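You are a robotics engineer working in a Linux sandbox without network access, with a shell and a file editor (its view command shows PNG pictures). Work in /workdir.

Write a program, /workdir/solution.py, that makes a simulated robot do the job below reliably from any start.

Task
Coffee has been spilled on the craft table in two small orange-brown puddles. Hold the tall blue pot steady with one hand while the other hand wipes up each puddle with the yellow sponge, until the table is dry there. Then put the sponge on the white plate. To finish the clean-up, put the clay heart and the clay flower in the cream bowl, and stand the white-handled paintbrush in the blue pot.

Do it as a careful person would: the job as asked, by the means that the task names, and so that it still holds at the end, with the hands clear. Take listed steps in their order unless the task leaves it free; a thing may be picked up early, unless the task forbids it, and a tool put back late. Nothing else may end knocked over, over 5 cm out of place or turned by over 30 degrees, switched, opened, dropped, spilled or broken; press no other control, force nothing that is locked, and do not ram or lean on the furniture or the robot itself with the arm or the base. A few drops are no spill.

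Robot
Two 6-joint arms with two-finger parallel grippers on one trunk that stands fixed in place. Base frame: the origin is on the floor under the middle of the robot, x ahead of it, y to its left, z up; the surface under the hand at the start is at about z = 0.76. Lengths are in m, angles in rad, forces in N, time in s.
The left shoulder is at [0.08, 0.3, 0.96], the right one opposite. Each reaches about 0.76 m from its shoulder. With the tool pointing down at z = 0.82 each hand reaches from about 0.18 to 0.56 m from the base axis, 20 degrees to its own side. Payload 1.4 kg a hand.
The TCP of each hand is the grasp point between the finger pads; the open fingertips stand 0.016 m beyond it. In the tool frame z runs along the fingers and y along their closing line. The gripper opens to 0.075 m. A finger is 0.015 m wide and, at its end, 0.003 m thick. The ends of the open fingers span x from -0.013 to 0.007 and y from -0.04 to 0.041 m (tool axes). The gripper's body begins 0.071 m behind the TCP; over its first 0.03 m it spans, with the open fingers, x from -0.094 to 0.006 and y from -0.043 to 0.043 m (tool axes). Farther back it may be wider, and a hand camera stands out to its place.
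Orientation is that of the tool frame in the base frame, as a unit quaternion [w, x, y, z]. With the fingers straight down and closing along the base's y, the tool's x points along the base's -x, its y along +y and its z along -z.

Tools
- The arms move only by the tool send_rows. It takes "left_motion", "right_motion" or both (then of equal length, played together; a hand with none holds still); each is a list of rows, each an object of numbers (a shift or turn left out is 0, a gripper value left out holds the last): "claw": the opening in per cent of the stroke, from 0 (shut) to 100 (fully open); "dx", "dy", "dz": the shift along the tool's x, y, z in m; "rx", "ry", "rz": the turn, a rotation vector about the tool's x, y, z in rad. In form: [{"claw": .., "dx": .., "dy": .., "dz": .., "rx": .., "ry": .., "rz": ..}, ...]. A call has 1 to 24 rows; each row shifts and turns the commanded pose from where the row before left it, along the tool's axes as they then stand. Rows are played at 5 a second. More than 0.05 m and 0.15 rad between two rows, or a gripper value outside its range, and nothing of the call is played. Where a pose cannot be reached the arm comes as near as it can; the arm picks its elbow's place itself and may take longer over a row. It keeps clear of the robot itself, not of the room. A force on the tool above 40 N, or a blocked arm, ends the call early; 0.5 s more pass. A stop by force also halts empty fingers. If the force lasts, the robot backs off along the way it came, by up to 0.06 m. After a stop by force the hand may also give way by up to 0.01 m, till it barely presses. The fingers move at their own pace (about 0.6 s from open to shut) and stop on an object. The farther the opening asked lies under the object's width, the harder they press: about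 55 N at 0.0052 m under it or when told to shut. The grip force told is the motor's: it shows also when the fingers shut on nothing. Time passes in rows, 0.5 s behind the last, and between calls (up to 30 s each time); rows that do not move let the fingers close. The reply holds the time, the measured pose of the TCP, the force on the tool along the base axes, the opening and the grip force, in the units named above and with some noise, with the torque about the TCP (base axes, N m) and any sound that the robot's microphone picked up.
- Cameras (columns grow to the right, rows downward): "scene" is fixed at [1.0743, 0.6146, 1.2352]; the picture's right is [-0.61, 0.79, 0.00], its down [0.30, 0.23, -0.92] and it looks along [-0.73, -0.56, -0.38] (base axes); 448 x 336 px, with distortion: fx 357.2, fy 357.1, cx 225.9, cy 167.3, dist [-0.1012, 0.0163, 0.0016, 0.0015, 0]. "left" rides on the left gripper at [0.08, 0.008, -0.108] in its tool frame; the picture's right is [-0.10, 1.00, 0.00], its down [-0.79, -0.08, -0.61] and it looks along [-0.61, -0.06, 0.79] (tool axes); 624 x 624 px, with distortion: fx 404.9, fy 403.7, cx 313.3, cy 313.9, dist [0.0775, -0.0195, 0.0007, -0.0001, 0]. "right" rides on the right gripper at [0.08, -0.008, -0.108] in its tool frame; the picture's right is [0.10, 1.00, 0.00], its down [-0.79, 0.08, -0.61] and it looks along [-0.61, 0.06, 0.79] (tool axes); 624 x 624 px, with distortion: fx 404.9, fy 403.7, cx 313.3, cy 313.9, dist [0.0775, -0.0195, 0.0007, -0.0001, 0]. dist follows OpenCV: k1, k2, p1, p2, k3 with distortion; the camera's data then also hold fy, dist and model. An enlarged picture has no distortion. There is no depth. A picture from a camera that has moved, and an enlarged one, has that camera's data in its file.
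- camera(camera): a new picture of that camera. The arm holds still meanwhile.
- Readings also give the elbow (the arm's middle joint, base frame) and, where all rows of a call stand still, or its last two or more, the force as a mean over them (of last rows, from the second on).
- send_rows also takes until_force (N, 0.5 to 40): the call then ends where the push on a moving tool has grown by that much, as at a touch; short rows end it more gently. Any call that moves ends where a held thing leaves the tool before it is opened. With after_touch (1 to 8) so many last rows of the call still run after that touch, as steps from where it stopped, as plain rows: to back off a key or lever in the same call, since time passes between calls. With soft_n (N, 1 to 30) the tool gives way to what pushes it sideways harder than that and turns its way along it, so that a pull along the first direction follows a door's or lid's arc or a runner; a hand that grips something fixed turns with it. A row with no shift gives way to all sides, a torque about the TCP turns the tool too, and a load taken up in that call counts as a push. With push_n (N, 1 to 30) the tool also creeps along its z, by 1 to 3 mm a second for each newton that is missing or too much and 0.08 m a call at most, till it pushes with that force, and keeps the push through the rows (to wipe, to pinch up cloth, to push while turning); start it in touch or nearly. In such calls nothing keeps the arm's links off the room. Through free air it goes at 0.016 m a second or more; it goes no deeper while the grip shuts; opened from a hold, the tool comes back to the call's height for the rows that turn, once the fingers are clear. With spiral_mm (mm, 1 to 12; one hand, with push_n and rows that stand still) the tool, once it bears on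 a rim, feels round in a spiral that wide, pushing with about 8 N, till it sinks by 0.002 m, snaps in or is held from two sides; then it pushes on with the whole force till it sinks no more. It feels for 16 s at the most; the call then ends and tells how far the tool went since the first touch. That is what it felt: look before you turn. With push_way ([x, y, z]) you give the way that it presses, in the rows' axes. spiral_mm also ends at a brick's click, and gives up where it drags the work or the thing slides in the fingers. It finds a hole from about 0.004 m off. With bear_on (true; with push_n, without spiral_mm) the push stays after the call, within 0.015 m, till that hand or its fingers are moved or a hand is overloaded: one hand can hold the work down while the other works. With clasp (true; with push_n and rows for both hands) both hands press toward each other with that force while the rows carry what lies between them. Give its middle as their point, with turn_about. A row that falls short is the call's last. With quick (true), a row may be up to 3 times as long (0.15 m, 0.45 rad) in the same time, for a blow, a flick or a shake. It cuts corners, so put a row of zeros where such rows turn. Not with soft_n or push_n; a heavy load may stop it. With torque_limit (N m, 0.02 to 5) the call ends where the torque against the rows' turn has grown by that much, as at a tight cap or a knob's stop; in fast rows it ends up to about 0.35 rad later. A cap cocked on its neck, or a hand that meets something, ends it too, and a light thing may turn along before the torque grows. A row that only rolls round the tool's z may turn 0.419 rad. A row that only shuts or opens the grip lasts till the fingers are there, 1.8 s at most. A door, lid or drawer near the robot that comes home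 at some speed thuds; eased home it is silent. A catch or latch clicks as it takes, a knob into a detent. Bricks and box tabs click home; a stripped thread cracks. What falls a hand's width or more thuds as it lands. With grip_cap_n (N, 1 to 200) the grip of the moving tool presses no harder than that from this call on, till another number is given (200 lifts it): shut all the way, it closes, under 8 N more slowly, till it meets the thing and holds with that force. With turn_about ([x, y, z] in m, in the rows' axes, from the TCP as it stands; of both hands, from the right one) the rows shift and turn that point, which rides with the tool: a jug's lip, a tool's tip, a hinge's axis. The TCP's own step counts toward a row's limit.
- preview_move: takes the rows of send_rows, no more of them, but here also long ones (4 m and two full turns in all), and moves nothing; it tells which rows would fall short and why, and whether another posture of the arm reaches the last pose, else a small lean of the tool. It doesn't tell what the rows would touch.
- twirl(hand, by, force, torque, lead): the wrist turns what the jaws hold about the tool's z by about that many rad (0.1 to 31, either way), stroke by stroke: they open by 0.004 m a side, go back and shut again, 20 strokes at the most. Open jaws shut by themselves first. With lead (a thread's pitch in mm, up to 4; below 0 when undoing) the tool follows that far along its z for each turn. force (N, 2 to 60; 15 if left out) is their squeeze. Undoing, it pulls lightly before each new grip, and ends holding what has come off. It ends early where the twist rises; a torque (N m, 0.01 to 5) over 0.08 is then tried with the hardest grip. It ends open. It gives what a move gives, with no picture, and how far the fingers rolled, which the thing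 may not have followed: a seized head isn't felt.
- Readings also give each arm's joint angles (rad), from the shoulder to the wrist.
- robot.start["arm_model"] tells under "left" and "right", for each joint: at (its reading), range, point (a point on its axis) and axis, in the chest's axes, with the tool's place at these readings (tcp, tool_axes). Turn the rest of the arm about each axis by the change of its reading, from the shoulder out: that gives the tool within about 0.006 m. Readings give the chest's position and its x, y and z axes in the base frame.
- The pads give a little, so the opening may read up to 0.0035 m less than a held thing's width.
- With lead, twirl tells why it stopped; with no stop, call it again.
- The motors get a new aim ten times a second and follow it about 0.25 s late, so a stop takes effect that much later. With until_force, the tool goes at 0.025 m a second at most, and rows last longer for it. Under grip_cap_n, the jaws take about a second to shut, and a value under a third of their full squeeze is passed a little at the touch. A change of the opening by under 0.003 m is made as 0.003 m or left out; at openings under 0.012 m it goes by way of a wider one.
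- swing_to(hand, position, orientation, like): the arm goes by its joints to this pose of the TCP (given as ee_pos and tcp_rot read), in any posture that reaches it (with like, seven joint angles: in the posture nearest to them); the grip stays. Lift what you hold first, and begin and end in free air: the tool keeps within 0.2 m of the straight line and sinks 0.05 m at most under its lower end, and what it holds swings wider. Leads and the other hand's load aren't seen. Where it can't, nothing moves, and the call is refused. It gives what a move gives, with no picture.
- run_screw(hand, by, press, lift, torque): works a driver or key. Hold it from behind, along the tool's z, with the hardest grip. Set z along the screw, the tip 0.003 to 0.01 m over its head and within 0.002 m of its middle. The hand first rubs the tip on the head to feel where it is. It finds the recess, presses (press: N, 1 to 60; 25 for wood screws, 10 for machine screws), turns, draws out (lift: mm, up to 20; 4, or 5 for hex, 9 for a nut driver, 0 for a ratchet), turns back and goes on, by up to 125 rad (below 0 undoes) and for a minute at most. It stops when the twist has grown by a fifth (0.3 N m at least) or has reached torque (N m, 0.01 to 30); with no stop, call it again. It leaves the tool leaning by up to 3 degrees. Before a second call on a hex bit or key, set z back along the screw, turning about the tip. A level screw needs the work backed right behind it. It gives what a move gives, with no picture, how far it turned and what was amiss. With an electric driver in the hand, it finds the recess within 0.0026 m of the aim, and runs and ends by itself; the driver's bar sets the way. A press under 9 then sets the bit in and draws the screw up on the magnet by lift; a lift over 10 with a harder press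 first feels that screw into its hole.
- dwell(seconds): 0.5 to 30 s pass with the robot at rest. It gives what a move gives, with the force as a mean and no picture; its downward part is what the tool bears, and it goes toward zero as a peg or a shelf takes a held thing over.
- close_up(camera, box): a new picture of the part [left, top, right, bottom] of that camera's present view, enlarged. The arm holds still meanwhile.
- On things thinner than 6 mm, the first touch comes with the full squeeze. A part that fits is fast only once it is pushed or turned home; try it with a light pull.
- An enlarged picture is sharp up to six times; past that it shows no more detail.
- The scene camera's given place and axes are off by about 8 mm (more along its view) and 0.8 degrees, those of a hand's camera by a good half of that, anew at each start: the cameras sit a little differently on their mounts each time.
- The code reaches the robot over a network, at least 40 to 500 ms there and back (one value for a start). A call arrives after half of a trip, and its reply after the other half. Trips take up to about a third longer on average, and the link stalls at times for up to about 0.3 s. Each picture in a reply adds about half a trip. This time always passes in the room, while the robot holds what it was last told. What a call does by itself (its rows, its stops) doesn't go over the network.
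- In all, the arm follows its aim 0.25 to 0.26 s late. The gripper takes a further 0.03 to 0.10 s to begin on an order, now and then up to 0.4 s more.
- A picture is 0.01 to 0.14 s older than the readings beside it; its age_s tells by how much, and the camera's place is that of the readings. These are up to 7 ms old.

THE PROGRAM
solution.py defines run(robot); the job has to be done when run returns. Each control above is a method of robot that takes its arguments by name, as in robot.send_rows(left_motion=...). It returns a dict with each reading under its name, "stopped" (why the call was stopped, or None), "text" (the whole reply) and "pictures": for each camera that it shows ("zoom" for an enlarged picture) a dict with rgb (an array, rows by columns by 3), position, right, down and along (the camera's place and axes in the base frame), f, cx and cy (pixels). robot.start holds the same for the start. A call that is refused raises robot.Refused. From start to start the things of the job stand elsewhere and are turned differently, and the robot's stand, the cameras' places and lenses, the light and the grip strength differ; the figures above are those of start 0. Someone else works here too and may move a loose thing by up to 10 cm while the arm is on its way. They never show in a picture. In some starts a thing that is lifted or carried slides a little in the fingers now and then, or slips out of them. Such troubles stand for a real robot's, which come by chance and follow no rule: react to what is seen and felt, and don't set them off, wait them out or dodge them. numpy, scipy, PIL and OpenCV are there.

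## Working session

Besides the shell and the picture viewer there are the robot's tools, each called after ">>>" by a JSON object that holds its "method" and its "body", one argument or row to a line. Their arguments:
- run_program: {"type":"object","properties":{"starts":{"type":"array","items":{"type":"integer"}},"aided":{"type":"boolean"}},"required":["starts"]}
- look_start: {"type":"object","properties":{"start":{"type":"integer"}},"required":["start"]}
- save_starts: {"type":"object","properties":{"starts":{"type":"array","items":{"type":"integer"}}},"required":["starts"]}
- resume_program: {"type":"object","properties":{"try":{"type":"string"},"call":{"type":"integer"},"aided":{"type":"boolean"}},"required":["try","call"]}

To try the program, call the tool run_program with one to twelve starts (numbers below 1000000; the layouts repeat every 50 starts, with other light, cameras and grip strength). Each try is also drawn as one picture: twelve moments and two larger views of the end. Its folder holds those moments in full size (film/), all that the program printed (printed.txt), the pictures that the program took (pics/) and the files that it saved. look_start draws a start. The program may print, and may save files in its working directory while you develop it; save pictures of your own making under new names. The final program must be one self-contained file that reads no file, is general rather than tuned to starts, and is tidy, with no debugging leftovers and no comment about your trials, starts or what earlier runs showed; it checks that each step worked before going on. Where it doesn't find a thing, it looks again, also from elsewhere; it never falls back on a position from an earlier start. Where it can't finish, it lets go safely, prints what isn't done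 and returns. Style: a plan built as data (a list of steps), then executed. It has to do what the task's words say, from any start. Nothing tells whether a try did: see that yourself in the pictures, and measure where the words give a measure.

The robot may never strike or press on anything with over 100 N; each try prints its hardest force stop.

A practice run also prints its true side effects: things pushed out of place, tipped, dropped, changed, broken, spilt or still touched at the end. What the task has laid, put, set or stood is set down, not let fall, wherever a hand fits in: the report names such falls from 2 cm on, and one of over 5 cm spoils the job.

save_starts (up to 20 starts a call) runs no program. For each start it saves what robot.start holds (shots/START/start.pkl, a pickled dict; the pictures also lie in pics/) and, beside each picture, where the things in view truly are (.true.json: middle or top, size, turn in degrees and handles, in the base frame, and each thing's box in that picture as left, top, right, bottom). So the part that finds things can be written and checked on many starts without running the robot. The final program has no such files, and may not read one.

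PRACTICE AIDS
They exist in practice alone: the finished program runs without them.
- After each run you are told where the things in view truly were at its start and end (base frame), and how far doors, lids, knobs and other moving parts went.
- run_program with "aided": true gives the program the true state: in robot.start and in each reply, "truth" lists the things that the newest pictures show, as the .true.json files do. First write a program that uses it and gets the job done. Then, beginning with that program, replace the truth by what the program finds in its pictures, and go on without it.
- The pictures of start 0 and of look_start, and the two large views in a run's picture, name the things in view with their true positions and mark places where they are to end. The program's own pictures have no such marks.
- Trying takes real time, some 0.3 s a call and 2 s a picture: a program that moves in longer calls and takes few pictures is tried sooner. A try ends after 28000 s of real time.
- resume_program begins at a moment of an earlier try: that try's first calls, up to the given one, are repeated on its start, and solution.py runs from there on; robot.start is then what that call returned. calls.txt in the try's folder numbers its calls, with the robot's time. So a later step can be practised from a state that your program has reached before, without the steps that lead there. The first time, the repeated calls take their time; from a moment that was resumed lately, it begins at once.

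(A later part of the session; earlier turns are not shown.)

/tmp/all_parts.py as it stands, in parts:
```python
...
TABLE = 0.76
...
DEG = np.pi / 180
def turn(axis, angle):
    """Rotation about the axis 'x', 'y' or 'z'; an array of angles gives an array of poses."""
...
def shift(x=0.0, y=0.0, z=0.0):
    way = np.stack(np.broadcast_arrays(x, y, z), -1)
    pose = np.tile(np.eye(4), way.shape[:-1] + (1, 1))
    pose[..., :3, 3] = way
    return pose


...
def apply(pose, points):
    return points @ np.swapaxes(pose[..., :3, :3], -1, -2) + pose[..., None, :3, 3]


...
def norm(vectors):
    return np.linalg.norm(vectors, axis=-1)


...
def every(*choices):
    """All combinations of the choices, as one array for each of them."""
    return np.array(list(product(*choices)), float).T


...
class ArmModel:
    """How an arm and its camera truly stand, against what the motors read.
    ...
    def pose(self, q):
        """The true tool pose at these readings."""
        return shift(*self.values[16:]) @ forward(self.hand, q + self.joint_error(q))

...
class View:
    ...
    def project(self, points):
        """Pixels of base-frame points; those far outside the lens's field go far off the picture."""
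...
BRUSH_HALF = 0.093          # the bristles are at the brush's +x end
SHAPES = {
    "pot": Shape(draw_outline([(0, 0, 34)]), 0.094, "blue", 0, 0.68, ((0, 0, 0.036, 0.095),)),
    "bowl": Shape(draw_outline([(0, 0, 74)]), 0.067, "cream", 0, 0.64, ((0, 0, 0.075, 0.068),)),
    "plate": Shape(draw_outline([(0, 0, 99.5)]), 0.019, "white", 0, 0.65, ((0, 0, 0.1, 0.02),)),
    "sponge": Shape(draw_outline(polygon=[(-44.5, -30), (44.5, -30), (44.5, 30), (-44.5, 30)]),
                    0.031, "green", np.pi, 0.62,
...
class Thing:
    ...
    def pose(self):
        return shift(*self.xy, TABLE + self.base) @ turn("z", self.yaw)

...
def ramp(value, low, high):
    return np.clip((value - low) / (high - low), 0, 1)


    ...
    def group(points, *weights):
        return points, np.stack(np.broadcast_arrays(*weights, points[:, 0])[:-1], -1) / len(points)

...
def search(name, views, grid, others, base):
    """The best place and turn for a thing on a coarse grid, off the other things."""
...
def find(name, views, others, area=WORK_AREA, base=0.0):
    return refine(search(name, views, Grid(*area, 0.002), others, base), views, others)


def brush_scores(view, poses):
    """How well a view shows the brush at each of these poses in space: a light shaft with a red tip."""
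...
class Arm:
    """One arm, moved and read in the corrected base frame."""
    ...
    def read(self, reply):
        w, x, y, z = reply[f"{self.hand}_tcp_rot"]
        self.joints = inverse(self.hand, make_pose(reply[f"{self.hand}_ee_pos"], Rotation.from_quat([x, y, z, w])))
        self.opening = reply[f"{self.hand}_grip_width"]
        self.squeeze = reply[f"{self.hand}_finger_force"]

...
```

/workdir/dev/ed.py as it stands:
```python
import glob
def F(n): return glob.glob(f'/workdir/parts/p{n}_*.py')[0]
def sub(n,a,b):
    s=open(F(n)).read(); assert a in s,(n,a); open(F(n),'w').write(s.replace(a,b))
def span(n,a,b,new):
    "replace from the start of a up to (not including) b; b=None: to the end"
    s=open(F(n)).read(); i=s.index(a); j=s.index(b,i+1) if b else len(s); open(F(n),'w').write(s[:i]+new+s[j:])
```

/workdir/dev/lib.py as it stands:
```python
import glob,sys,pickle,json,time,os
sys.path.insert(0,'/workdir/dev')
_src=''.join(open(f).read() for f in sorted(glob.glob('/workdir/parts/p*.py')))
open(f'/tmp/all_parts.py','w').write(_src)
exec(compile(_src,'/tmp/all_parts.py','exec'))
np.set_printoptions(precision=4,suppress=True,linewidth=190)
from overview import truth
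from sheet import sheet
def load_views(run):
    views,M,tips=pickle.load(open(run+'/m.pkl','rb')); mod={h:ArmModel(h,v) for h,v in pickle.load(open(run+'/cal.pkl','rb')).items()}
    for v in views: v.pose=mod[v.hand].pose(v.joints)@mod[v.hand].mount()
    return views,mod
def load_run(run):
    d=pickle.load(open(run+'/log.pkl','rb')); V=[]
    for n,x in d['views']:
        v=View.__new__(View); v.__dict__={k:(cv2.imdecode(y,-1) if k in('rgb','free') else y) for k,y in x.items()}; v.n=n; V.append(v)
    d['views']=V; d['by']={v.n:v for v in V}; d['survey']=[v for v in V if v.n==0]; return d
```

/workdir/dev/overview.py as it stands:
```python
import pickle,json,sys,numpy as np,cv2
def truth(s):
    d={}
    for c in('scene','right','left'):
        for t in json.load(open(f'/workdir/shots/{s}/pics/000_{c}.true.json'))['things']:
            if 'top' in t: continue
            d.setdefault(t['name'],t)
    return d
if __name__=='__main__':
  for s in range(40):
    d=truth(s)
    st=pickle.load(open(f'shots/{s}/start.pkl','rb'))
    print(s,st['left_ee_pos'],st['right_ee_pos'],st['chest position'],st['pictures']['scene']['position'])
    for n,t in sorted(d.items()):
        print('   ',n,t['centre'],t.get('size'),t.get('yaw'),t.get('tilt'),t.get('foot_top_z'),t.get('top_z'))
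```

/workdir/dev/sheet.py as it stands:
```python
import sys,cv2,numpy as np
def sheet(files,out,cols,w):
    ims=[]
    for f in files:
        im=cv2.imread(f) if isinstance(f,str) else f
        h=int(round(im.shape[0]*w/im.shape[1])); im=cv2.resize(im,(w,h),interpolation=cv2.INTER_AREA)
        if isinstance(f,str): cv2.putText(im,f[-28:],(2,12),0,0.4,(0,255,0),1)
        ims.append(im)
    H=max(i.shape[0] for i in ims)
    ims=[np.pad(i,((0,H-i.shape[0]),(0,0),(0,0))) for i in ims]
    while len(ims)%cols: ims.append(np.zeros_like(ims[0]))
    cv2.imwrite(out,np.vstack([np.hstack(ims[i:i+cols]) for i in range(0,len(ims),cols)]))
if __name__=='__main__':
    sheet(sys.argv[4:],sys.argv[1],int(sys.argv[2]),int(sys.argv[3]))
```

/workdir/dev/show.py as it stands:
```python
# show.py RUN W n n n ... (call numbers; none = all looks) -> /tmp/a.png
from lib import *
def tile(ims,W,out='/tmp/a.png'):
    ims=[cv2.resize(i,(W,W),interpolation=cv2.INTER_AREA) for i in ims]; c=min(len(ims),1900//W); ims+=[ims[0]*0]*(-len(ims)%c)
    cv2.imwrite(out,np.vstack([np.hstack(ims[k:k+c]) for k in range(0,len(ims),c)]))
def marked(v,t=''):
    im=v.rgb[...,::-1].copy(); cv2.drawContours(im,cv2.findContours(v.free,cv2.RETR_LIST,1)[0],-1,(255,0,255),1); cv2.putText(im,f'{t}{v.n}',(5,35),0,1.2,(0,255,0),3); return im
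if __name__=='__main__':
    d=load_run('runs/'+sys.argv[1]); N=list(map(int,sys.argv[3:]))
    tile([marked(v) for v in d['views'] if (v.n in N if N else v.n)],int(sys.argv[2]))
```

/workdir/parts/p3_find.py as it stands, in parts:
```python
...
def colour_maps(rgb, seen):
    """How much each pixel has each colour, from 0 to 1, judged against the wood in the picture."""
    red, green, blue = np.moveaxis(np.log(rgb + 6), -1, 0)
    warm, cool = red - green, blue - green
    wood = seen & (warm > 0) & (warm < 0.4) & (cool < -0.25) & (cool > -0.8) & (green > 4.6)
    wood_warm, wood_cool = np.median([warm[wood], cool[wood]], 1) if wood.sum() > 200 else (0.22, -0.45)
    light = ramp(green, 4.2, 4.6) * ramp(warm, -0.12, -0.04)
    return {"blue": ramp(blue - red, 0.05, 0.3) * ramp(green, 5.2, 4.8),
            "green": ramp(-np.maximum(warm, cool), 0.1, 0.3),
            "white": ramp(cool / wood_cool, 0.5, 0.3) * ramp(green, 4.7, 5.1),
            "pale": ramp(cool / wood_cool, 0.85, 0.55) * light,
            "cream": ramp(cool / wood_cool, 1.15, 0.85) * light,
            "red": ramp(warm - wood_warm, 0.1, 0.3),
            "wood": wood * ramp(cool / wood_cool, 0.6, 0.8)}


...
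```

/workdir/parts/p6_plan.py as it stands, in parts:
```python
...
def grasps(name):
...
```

```bash
cd /workdir && grep -v "slide miss" runs/013_start28/trace.txt | sed -n '2,22p' | cut -c1-150; echo ...; grep -v "slide miss" runs/013_start28/trace.txt | awk '/put the sponge/{f=1} f' | cut -c1-150 | head -70
```

```text
[28] cal miss 1.51 views 14 14 ['left', 'right']
[28]    see pot(0.534,-0.180,0) s1.07 v1.00
[28]    see bowl(0.571,-0.460,0) s0.84 v1.00
[28]    see plate(0.546,0.365,0) s1.00 v1.00
[28]    see sponge(0.512,0.095,169) s0.80 v1.00
[28]    see flower(0.630,-0.183,-179) s0.68 v0.85
[28]    see heart(0.594,-0.325,-152) s0.92 v1.00
[28]    see brush(0.403,-0.287,69) s0.98 v1.00
[28] puddles [(958, [0.488, -0.031]), (743, [0.598, 0.041])] [0.348 0.66 ]
[28] STEP take the sponge
[28] grasp sponge left w60 tilt40 c0.2 [ 0.005 -0.   ]
[30]    see sponge(0.516,0.095,170) s0.44 v1.00
[30]    see sponge(0.516,0.095,169) s0.44 v1.00
take the sponge: the sponge is not seen where it was
[32]    see sponge(0.512,0.095,170) s0.85 v1.00
[32] grasp sponge left w60 tilt40 c0.2 [ 0.005 -0.   ]
[34]    see sponge(0.519,0.095,169) s0.38 v1.00
[34]    see sponge(0.519,0.095,169) s0.37 v1.00
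take the sponge: the sponge is not seen where it was
[36]    see sponge(0.512,0.096,170) s0.84 v1.00
[36] grasp sponge left w60 tilt40 c0.2 [ 0.005 -0.   ]
...
[58] STEP put the sponge on the plate
[60]    see sponge(0.512,0.096,169) s0.85 v1.00
[60] grasp sponge left w60 tilt15 c0.0 [ 0.005 -0.   ]
[62]    see sponge(0.514,0.095,169) s0.70 v1.00
[62]    see sponge(0.514,0.095,170) s0.70 v1.00
[66]    held w38.6 F9.1
[67]    inhand sponge [1. 1. 2.] tilt None 0 w 0.0385 at [0.497 0.102 0.832]
[70]    see plate(0.550,0.368,0) s0.71 v0.41
[70]    see plate(0.550,0.368,0) s0.71 v0.41
[73]    inhand sponge [ 2. -2. -2.] tilt None 0 w 0.0385 at [0.549 0.366 0.784]
[82] STEP put the clay heart in the bowl
[82] grasp heart right w52 tilt25 c1.4 [-0.002  0.005]
[85]    see heart(0.595,-0.322,-152) s0.71 v0.70
[85]    see heart(0.703,-0.368,-113) s0.53 v0.94
[86]    TRUTH moved heart [ 0.596 -0.322  0.766] [ 0.541 -0.299  0.766] -157.0 0
[87]    TRUTH moved heart [ 0.541 -0.299  0.766] [ 0.515 -0.289  0.766] -163.0 0
put the clay heart in the bowl: the fingers did not get round the heart
[96]    see heart(0.514,-0.291,-163) s1.00 v1.00
[96] grasp heart right w56 tilt20 c1.2 [0.001 0.008]
[98]    see heart(0.515,-0.293,-164) s0.98 v1.00
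[98]    see heart(0.515,-0.293,-164) s0.98 v1.00
[105]    held w55.7 F26.4
[106]    inhand heart [ 3. -1.  2.] tilt 1 1 w 0.0557 at [ 0.498 -0.272  0.818]
[107]    inhand heart [ 5.  2. -1.] tilt 13 12 w 0.0557 at [ 0.568 -0.454  0.866]
[109]    see bowl(0.572,-0.460,0) s0.87 v0.66
[109]    see bowl(0.572,-0.460,0) s0.87 v0.66
[113]    TRUTH moved heart [ 0.571 -0.457  0.78 ] [ 0.572 -0.455  0.774] -135.0 0
[118] STEP put the clay flower in the bowl
[118] REARRANGE flower
[126]    TRUTH moved flower [ 0.631 -0.18   0.777] [ 0.625 -0.154  0.777] 177.0 0
[127]    TRUTH moved flower [ 0.625 -0.154  0.777] [ 0.621 -0.149  0.777] 169.0 0
[130]    see flower(0.619,-0.150,170) s0.75 v1.00
[130] REARRANGE flower
[137]    TRUTH moved flower [ 0.621 -0.149  0.777] [ 0.624 -0.131  0.777] 165.0 0
[140]    see flower(0.622,-0.130,167) s0.77 v1.00
[140] REARRANGE flower
[150]    see flower(0.619,-0.125,167) s0.77 v0.99
[150] grasp flower right w51 tilt45 c2.4 [ 0.028 -0.017]
[154]    see flower(0.623,-0.130,165) s0.59 v1.00
[154]    see flower(0.623,-0.129,165) s0.59 v1.00
[161]    TRUTH moved flower [ 0.622 -0.125  0.777] [ 0.625 -0.134  0.778] 151.0 0
[161]    held w52.3 F41.7
[162]    inhand flower [-3. -4.  8.] tilt 3 2 w 0.0523 at [ 0.599 -0.12   0.823]
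[163]    inhand flower [-0. -4.  5.] tilt 6 6 w 0.0523 at [ 0.62  -0.265  0.948]
[165]    see bowl(0.572,-0.460,0) s0.84 v0.78
[165]    see bowl(0.571,-0.460,0) s0.84 v0.78
[168]    inhand flower [-4. -2.  0.] tilt 1 13 w 0.0523 at [ 0.575 -0.464  0.801]
[176] STEP stand the paintbrush in the pot
[176] grasp brush right w7 tilt5 c0.1 [0.033 0.   ]
[180]    see brush(0.404,-0.282,70) s1.05 v0.84
[180]    see brush(0.405,-0.283,70) s1.05 v0.84
[186]    TRUTH moved brush [ 0.404 -0.286  0.764] [ 0.398 -0.285  0.764] 70.0 1
[186]    held w6.0 F49.6
[187]    inhand brush [5. 1. 6.] tilt 1 1 w 0.006 at [ 0.392 -0.3    0.812]
[188]    inhand brush [10.  3.  1.] tilt 62 62 w 0.006 at [ 0.536 -0.191  1.006]
[192]    see pot(0.534,-0.182,0) s1.04 v1.00
[192]    see pot(0.533,-0.182,0) s1.04 v1.00
[196]    TRUTH moved brush [ 0.537 -0.174  0.856] [ 0.548 -0.163  0.845] 54.0 65
[204] STEP take the hands clear
Not done: take the sponge; hold the pot steady; wipe the puddles dry
```

```bash
cd /workdir && grep -v "slide miss" runs/013_start18/trace.txt | awk '/put the clay flower/{f=1} f' | cut -c1-150 | head -32; grep -h "TRUTH moved" runs/013_start{18,22,1}/trace.txt | head -20; python3 - <<'E'
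import sys; sys.path.insert(0,'dev')
from lib import *
d=load_run('runs/013_start16')
for k in range(69,79):
    n,kw,r=d['log'][k]; print(k+1,n,{a:(len(b) if isinstance(b,list) and len(b)>2 else b) for a,b in kw.items() if a!='left_motion' or 'claw' in b[0]},r.get('left_grip_width'),r.get('left_finger_force'),r.get('left_ee_pos'),r.get('stopped'))
print(d['log'][75][2]['text'])
E
```

```text
[108] STEP put the clay flower in the bowl
[108] REARRANGE flower
[109] grasp flower left w53 tilt40 c1.4 [ 0.028 -0.015]
[113]    see flower(0.617,-0.016,134) s0.49 v1.00
[113]    see flower(0.619,-0.013,73) s0.57 v1.00
[121]    held w57.9 F49.9
[122]    inhand flower [-3.  6.  3.] tilt 2 2 w 0.0579 at [0.607 0.011 0.83 ]
[126]    inhand flower [-0.  9.  1.] tilt 0 0 w 0.0579 at [0.461 0.062 0.778]
[131]    see flower(0.459,0.058,56) s0.77 v1.00
[131] REARRANGE flower
[132] grasp flower left w57 tilt5 c1.1 [0.018 0.018]
[136]    see flower(0.457,0.058,58) s0.72 v0.98
[136]    see flower(0.457,0.058,58) s0.72 v0.98
[144]    held w58.9 F50.0
[145]    inhand flower [-3.  1.  3.] tilt 1 1 w 0.0589 at [0.454 0.073 0.825]
[153]    see flower(0.451,0.063,91) s0.74 v1.00
[153] REARRANGE flower
[154] grasp flower left w51 tilt10 c1.1 [-0.01   0.025]
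[158]    see flower(0.452,0.063,91) s0.72 v0.99
[158]    see flower(0.452,0.063,91) s0.72 v0.99
[165]    held w53.1 F50.1
[166]    inhand flower [ 1. -1.  3.] tilt 1 1 w 0.0531 at [0.433 0.063 0.828]
[174]    see flower(0.450,0.061,87) s0.75 v1.00
[174] REARRANGE flower
[175] grasp flower left w51 tilt5 c1.0 [-0.01   0.025]
[179]    see flower(0.449,0.059,87) s0.73 v0.99
[179]    see flower(0.449,0.059,87) s0.73 v0.99
[186]    held w53.1 F49.8
[195]    see flower(0.447,0.060,89) s0.75 v1.00
[195] REARRANGE flower
[196] grasp flower left w51 tilt5 c1.0 [-0.01   0.025]
[200]    see flower(0.447,0.061,89) s0.73 v0.99
[94]    TRUTH moved heart [ 0.592 -0.185  0.766] [ 0.596 -0.191  0.766] 20.0 0
[103]    TRUTH moved heart [ 0.601 -0.351  0.779] [ 0.596 -0.351  0.774] 69.0 0
[952]    TRUTH moved brush [ 0.423 -0.267  0.764] [ 0.415 -0.268  0.764] 98.0 1
[964]    TRUTH moved brush [ 0.509 -0.072  0.857] [ 0.526 -0.075  0.845] -11.0 59
[106]    TRUTH moved heart [ 0.625 -0.419  0.781] [ 0.624 -0.415  0.774] 149.0 0
[120]    TRUTH moved flower [ 0.678 -0.139  0.777] [ 0.644 -0.073  0.777] -96.0 0
[121]    TRUTH moved flower [ 0.644 -0.073  0.777] [ 0.639 -0.066  0.777] -83.0 0
[164]    TRUTH moved brush [ 0.552 -0.164  0.856] [ 0.554 -0.149  0.845] 92.0 70
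[160]    TRUTH moved brush [ 0.468 -0.248  0.857] [ 0.462 -0.237  0.845] 114.0 73
70 send_rows {} 0.0702 0.0 [0.4728, 0.1827, 0.853] None
71 send_rows {'left_motion': [{'claw': 100.0}, {'dx': 0}], 'grip_cap_n': 200} 0.0751 0.0 [0.4728, 0.1829, 0.853] None
72 camera {'camera': 'left'} None None None None
73 send_rows {} 0.0751 0.1 [0.5005, 0.179, 0.8055] None
74 send_rows {} 0.0751 0.0 [0.507, 0.1775, 0.8059] None
75 send_rows {} 0.0751 0.1 [0.5104, 0.1759, 0.7839] None
76 send_rows {} 0.0751 0.0 [0.5049, 0.1784, 0.7793] None
77 send_rows {'left_motion': [{'claw': 49.33333333333333}, {'dx': 0}], 'grip_cap_n': 200} 0.0371 7.7 [0.5072, 0.1772, 0.7814] stopped in row 2 (left hand): the held thing left the tool; the commanded pose is now the measured one
78 send_rows {} 0.0371 7.5 [0.477, 0.1784, 0.8434] None
79 send_rows {} 0.0371 7.8 [0.4769, 0.1784, 0.8433] None
time: 168.7
left_ee_pos: [0.5049, 0.1784, 0.7793]
left_tcp_rot: [0.379, 0.019, 0.925, 0.01]
left_wrist_force: [0.2, -0.8, 2.1]
left_ft_torque: [0.02, 0.01, -0.03]
left_grip_width: 0.0751
left_finger_force: 0.0
left_joint angles: [0.333, 0.602, 0.0, 2.091, -0.3, 1.806, 0.199]
left_elbow: [0.2199, 0.2441, 1.1779]
right_ee_pos: [0.5462, -0.1074, 0.9675]
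right_tcp_rot: [-0.143, 0.789, -0.594, 0.069]
right_wrist_force: [-4.6, -2.1, -0.5]
right_ft_torque: [0.09, -0.01, 0.01]
right_grip_width: 0.031
right_finger_force: 0.1
right_joint angles: [0.459, 0.785, 0.0, 0.819, 1.22, 1.566, -1.391]
right_elbow: [0.245, -0.2081, 1.1471]
left joints allow a turn about the tool's z of: [2.269, -1.92]
chest position: [0.0001, 0.0001, 0.9601]
chest axes: [[1.0, 0.0, 0.0], [0.0, 1.0, 0.0], [0.0, 0.0, 1.0]]
```

```bash
cd /workdir && python3 - <<'E'
import sys; sys.path.insert(0,'dev')
from show import *
ims=[]
for r,N in(('013_start28',(30,32,34,62)),('013_start5',(86,90,249,252)),('013_start16',(40,43,72,85))):
    d=load_run('runs/'+r)
    ims+=[marked(min(d['views'],key=lambda v:abs(v.n-n)),r[9:]+':') for n in N]
tile(ims,470)
E
```

```text
(no output)
```

View /tmp/a.png

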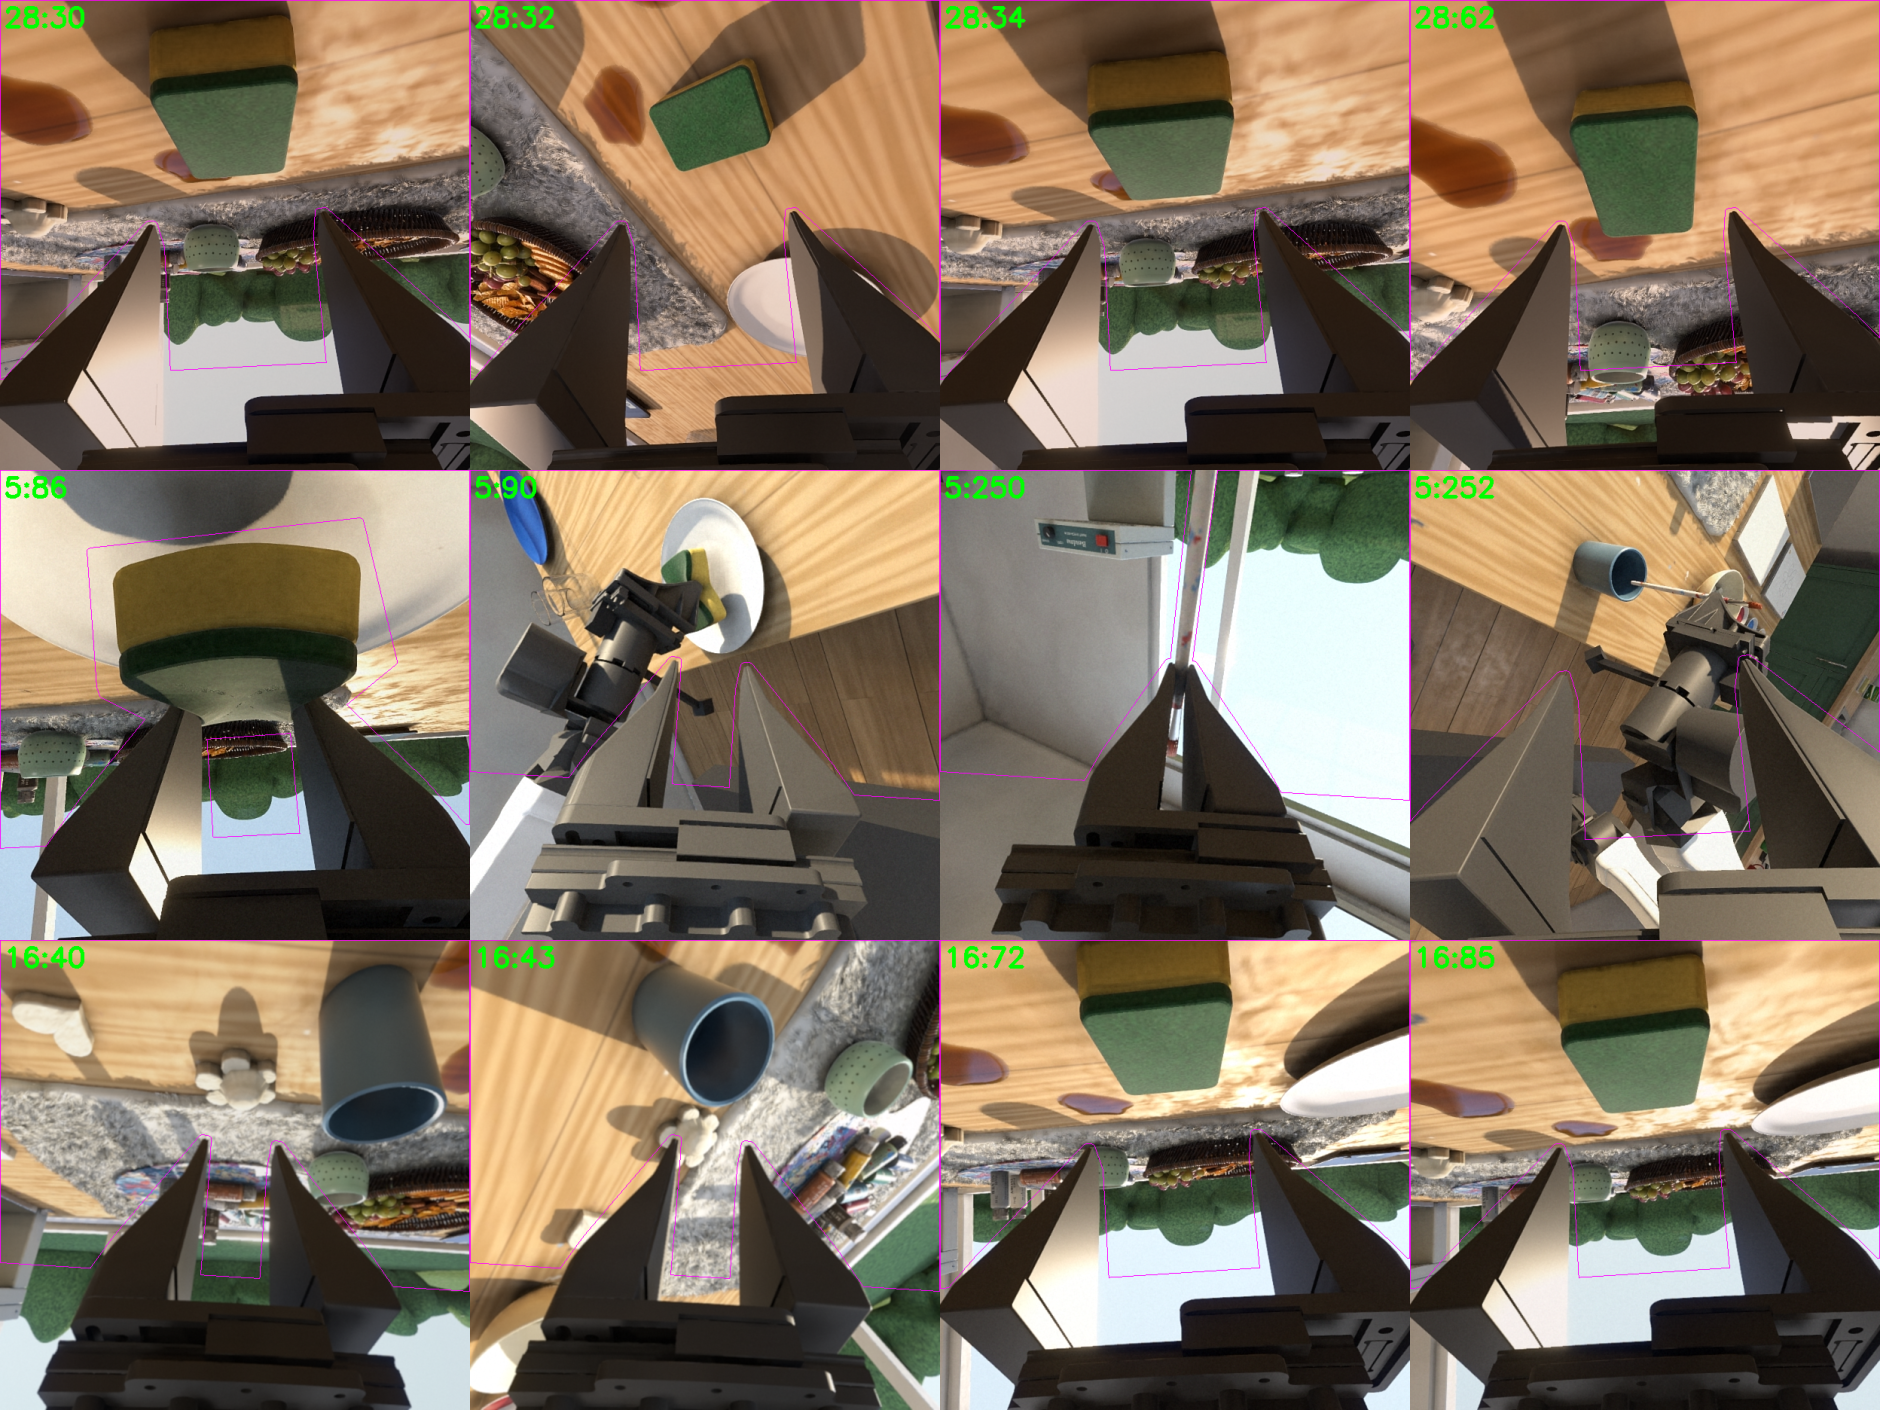

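```bash
cd /workdir && ls -l --time-style=full-iso runs/013_*/trace.txt runs/013_*/calls.txt| awk '{print $7,$9}'; grep -h "slide miss" runs/013_start{1,22}/trace.txt | tr -s ' ' | tr '\n' ';' | cut -c1-1800; python3 - <<'E'
import sys; sys.path.insert(0,'dev')
from show import *
import re
ims=[]; keep={}
for r in('013_start1','013_start22','013_start28','013_start5'):
    d=load_run('runs/'+r); T=open(f'runs/{r}/trace.txt').read()
    ends=[int(re.search(r'\[(\d+)\] STEP '+s,T).group(1)) for s in('put the clay heart','put the clay flower','stand the','take the hands')]
    for e in ends:
        vs=[v for v in d['views'] if 0<v.n<=e][-2:]; ims+=[marked(v,r[9:]+':') for v in vs]
tile(ims,237)
E
```

```text
00:00:00.000000000 runs/013_start1/calls.txt
01:49:56.416653212 runs/013_start1/trace.txt
00:00:00.000000000 runs/013_start16/calls.txt
01:49:29.722177599 runs/013_start16/trace.txt
00:00:00.000000000 runs/013_start18/calls.txt
02:47:35.008092488 runs/013_start18/trace.txt
00:00:00.000000000 runs/013_start22/calls.txt
01:49:56.831729089 runs/013_start22/trace.txt
00:00:00.000000000 runs/013_start28/calls.txt
01:48:59.609839331 runs/013_start28/trace.txt
00:00:00.000000000 runs/013_start5/calls.txt
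02:02:54.685655053 runs/013_start5/trace.txt
[84] slide miss [ 1.9 -0.1 3.6];[85] slide miss [4.5 0.6 4.9];[107] slide miss [-1.3 -0.7 7.4];[108] slide miss [-0.9 -2. 2.7];[109] slide miss [-0.9 -2.2 7. ];[130] slide miss [0.1 0.4 2.9];[131] slide miss [ 1.2 -0. 2.6];[132] slide miss [ 1.2 -0.3 6.5];[157] slide miss [ 0.3 0.6 -0.9];[158] slide miss [ 0.2 -0.1 1.1];[159] slide miss [-0.1 -0. 5.7];[83] slide miss [ 3.7 -0.7 3.5];[84] slide miss [ 4.4 -0.1 5.7];[104] slide miss [0.1 1.5 4.4];[105] slide miss [1.3 2. 5.7];[137] slide miss [-0.3 0.4 -0.9];[138] slide miss [ 1.4 -0.6 4.3];[162] slide miss [0.3 1.1 7.1];[163] slide miss [ 0.3 1.9 10.8];
```

View /tmp/a.png

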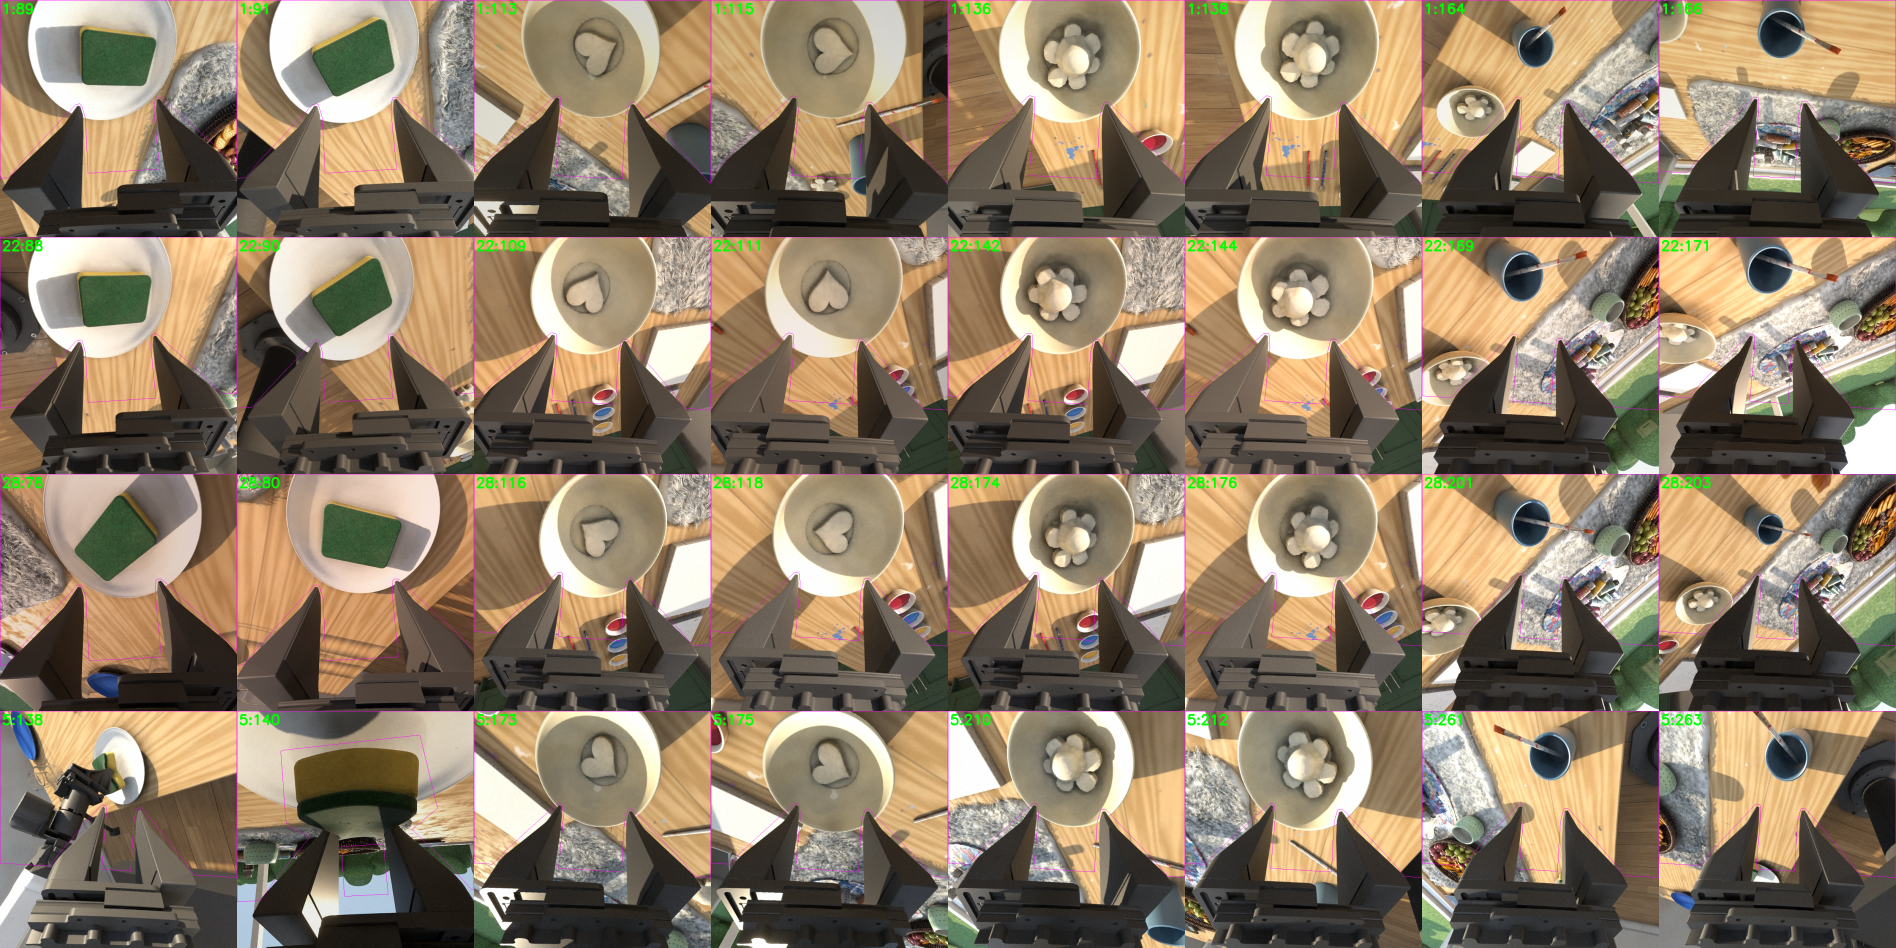

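```bash
cd /workdir/dev && python3 - <<'E'
from ed import *
sub(3,'''"green": ramp(-np.maximum(warm, cool), 0.1, 0.3),''','''"green": ramp(wood_warm - warm, 0.26, 0.4) * ramp(-cool, 0.03, 0.15),''')
E
cd .. && cat > dev/t_check.py <<'E'
from show import *
import re
def th(t): return f'{t.name[:3]} {t.score/max(t.in_view,.01):.2f} v{t.in_view:.2f}'
def leaning(xy):
    toward,lean,back=every(np.arange(0,360,3)*DEG,np.arange(6,36,1.5)*DEG,(-.004,0,.004))
    return shift(*xy,TABLE+.095)@turn('z',toward)@shift(.028,back)@turn('y',lean-np.pi/2)@shift(BRUSH_HALF-.09/np.cos(lean),0,-.004)
for r in sys.argv[1:]:
    d=load_run('runs/'+r); T=open(f'runs/{r}/trace.txt').read()
    P={n:np.array(list(map(float,re.findall(r'see '+n+r'\((.*?),(.*?),',T)[0 if n=='plate' else -1]))) for n in('plate','bowl','pot')}
    ends=[int(re.search(r'\[(\d+)\] STEP '+s,T).group(1)) for s in('put the clay heart','put the clay flower','stand the','take the hands')]
    V=[[v for v in d['views'] if 0<v.n<=e][-2:] for e in ends]
    def f(n,v,p,base,R): t=find(n,[v],[],(P[p]-R-SHAPES[n].size,P[p]+R+SHAPES[n].size),base); return th(t)+f' d{norm(t.xy-P[p])*1e3:.0f}'
    print(r,[f('sponge',v,'plate',.009,.08) for v in V[0]],[f('heart',v,'bowl',.008,.05) for v in V[1]],[f('flower',v,'bowl',.02,.05) for v in V[2]],'NEG',[f('flower',v,'bowl',.02,.05) for v in V[1]])
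    L=leaning(P['pot'])
    print('    brush',[round(float(brush_scores(v,L).max()),2) for v in V[3]],'NEG',np.sort([brush_scores(v,L).max() for v in d['views'] if v.n<ends[2]])[-4:].round(2))
E
python3 dev/t_check.py 013_start{1,22,28,5,16}
```

```text
013_start1 ['spo 0.86 v1.00 d9', 'spo 0.82 v1.00 d10'] ['hea 0.76 v1.00 d4', 'hea 0.73 v1.00 d3'] ['flo 0.62 v1.00 d3', 'flo 0.61 v1.00 d3'] NEG ['flo 0.41 v0.74 d62', 'flo 0.40 v0.93 d73']
    brush [0.79, 0.86] NEG [0.36 0.37 0.43 0.46]
013_start22 ['spo 0.84 v1.00 d8', 'spo 0.80 v1.00 d9'] ['hea 0.86 v1.00 d4', 'hea 0.78 v1.00 d4'] ['flo 0.60 v1.00 d7', 'flo 0.59 v1.00 d6'] NEG ['flo 0.44 v0.99 d15', 'flo 0.40 v0.98 d19']
    brush [0.71, 0.62] NEG [0.18 0.23 0.24 0.26]
013_start28 ['spo 0.86 v1.00 d4', 'spo 0.79 v1.00 d4'] ['hea 0.85 v1.00 d3', 'hea 0.82 v1.00 d4'] ['flo 0.56 v1.00 d6', 'flo 0.58 v1.00 d6'] NEG ['flo 0.42 v1.00 d13', 'flo 0.39 v0.98 d66']
    brush [0.77, 0.72] NEG [0.3  0.34 0.36 0.43]
013_start5 ['spo 0.37 v1.00 d44', 'spo 0.46 v0.21 d38'] ['hea 0.76 v1.00 d6', 'hea 0.76 v1.00 d7'] ['flo 0.56 v1.00 d4', 'flo 0.60 v1.00 d5'] NEG ['flo 0.36 v1.00 d14', 'flo 0.35 v1.00 d15']
    brush [0.75, 0.66] NEG [0.26 0.33 0.41 0.54]
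013_start16 ['spo 0.00 v0.00 d204', 'spo 0.00 v0.00 d204'] ['hea 0.92 v1.00 d4', 'hea 0.90 v1.00 d2'] ['flo 0.64 v1.00 d4', 'flo 0.66 v1.00 d5'] NEG ['flo 0.38 v1.00 d10', 'flo 0.38 v0.99 d13']
    brush [0.98, 0.85] NEG [0.34 0.34 0.34 0.6 ]
```

```bash
cd /workdir && cat > dev/t_inhand.py <<'E'
from show import *
import re
ims=[]
for r in sys.argv[1:]:
    d=load_run('runs/'+r); T=open(f'runs/{r}/trace.txt').read()
    m=list(re.finditer(r'grasp brush right w7 tilt(\S+) c\S+ \[\s*(\S+)',T))[-1]
    n=int(re.search(r'\[(\d+)\]    see pot',T[m.end():]).group(1)); v=d['by'][n]
    class R: start=d['log'][n-2][2]
    arm=Arm(R,'right'); arm.model=ArmModel('right',d['cal']['right'])
    G=[g for g in grasps('brush') if abs(np.degrees(np.arcsin(-g.hold[2,0]))-float(m.group(1)))<1 and abs(g.hold[0,3]-float(m.group(2)))<.0007]
    g=max(G,key=lambda g:(arm.pose@np.linalg.inv(g.hold))[2,0])
    x,z,a=every(np.arange(-.03,.031,.003),np.arange(-.021,.022,.0015),np.arange(-35,36,1.)*DEG)
    t0=time.time(); P=arm.pose@shift(x,0,z+.012)@turn('y',a)@shift(z=-.012)@np.linalg.inv(g.hold)
    sc=np.concatenate([brush_scores(v,p) for p in np.array_split(P,4)]); k=sc.argmax()
    tr={t['name']:t for t in d['log'][n-1][2]['truth'] if 'centre' in t}
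    c=apply(P[k],np.array([[0,0,.004]]))[0]; c0=apply(arm.pose@np.linalg.inv(g.hold),np.array([[0,0,.004]]))[0]
    print(r,f'{sc[k]:.2f}',x[k].round(4),z[k].round(4),round(a[k]/DEG),'second',sc[abs(a-a[k])>8*DEG].max().round(2),'err',((c-tr['flat paintbrush']['centre'])*1e3).round(),'before',((c0-tr['flat paintbrush']['centre'])*1e3).round(),f'{time.time()-t0:.1f}s')
    im=marked(v)
    for p in v.project(apply(P[k],np.array([[-.093,0,.004],[.093,0,.004]]))): cv2.circle(im,tuple(p.astype(int)),6,(0,0,255),1)
    ims.append(im)
tile(ims,624)
E
python3 dev/t_inhand.py 013_start{1,22,28,5,16,18}
```

```text
013_start1 0.88 -0.0 -0.0075 6 second 0.68 err [ 2. -2.  0.] before [ 2.  0. -4.] 0.6s
013_start22 0.58 0.006 0.0045 -8 second 0.58 err [8. 9. 1.] before [3. 2. 8.] 0.4s
013_start28 0.60 0.006 0.006 -6 second 0.58 err [6. 7. 4.] before [ 2. -1. 10.] 0.4s
013_start5 0.86 0.009 0.003 1 second 0.53 err [ 3. -1. -1.] before [ 1. -0.  8.] 0.4s
013_start16 0.60 0.006 0.0045 -2 second 0.55 err [ 7. -4. -2.] before [ 2. -2.  5.] 0.4s
013_start18 0.67 0.006 0.0 -1 second 0.52 err [ 2.  1. -2.] before [3. 1. 4.] 0.4s
```

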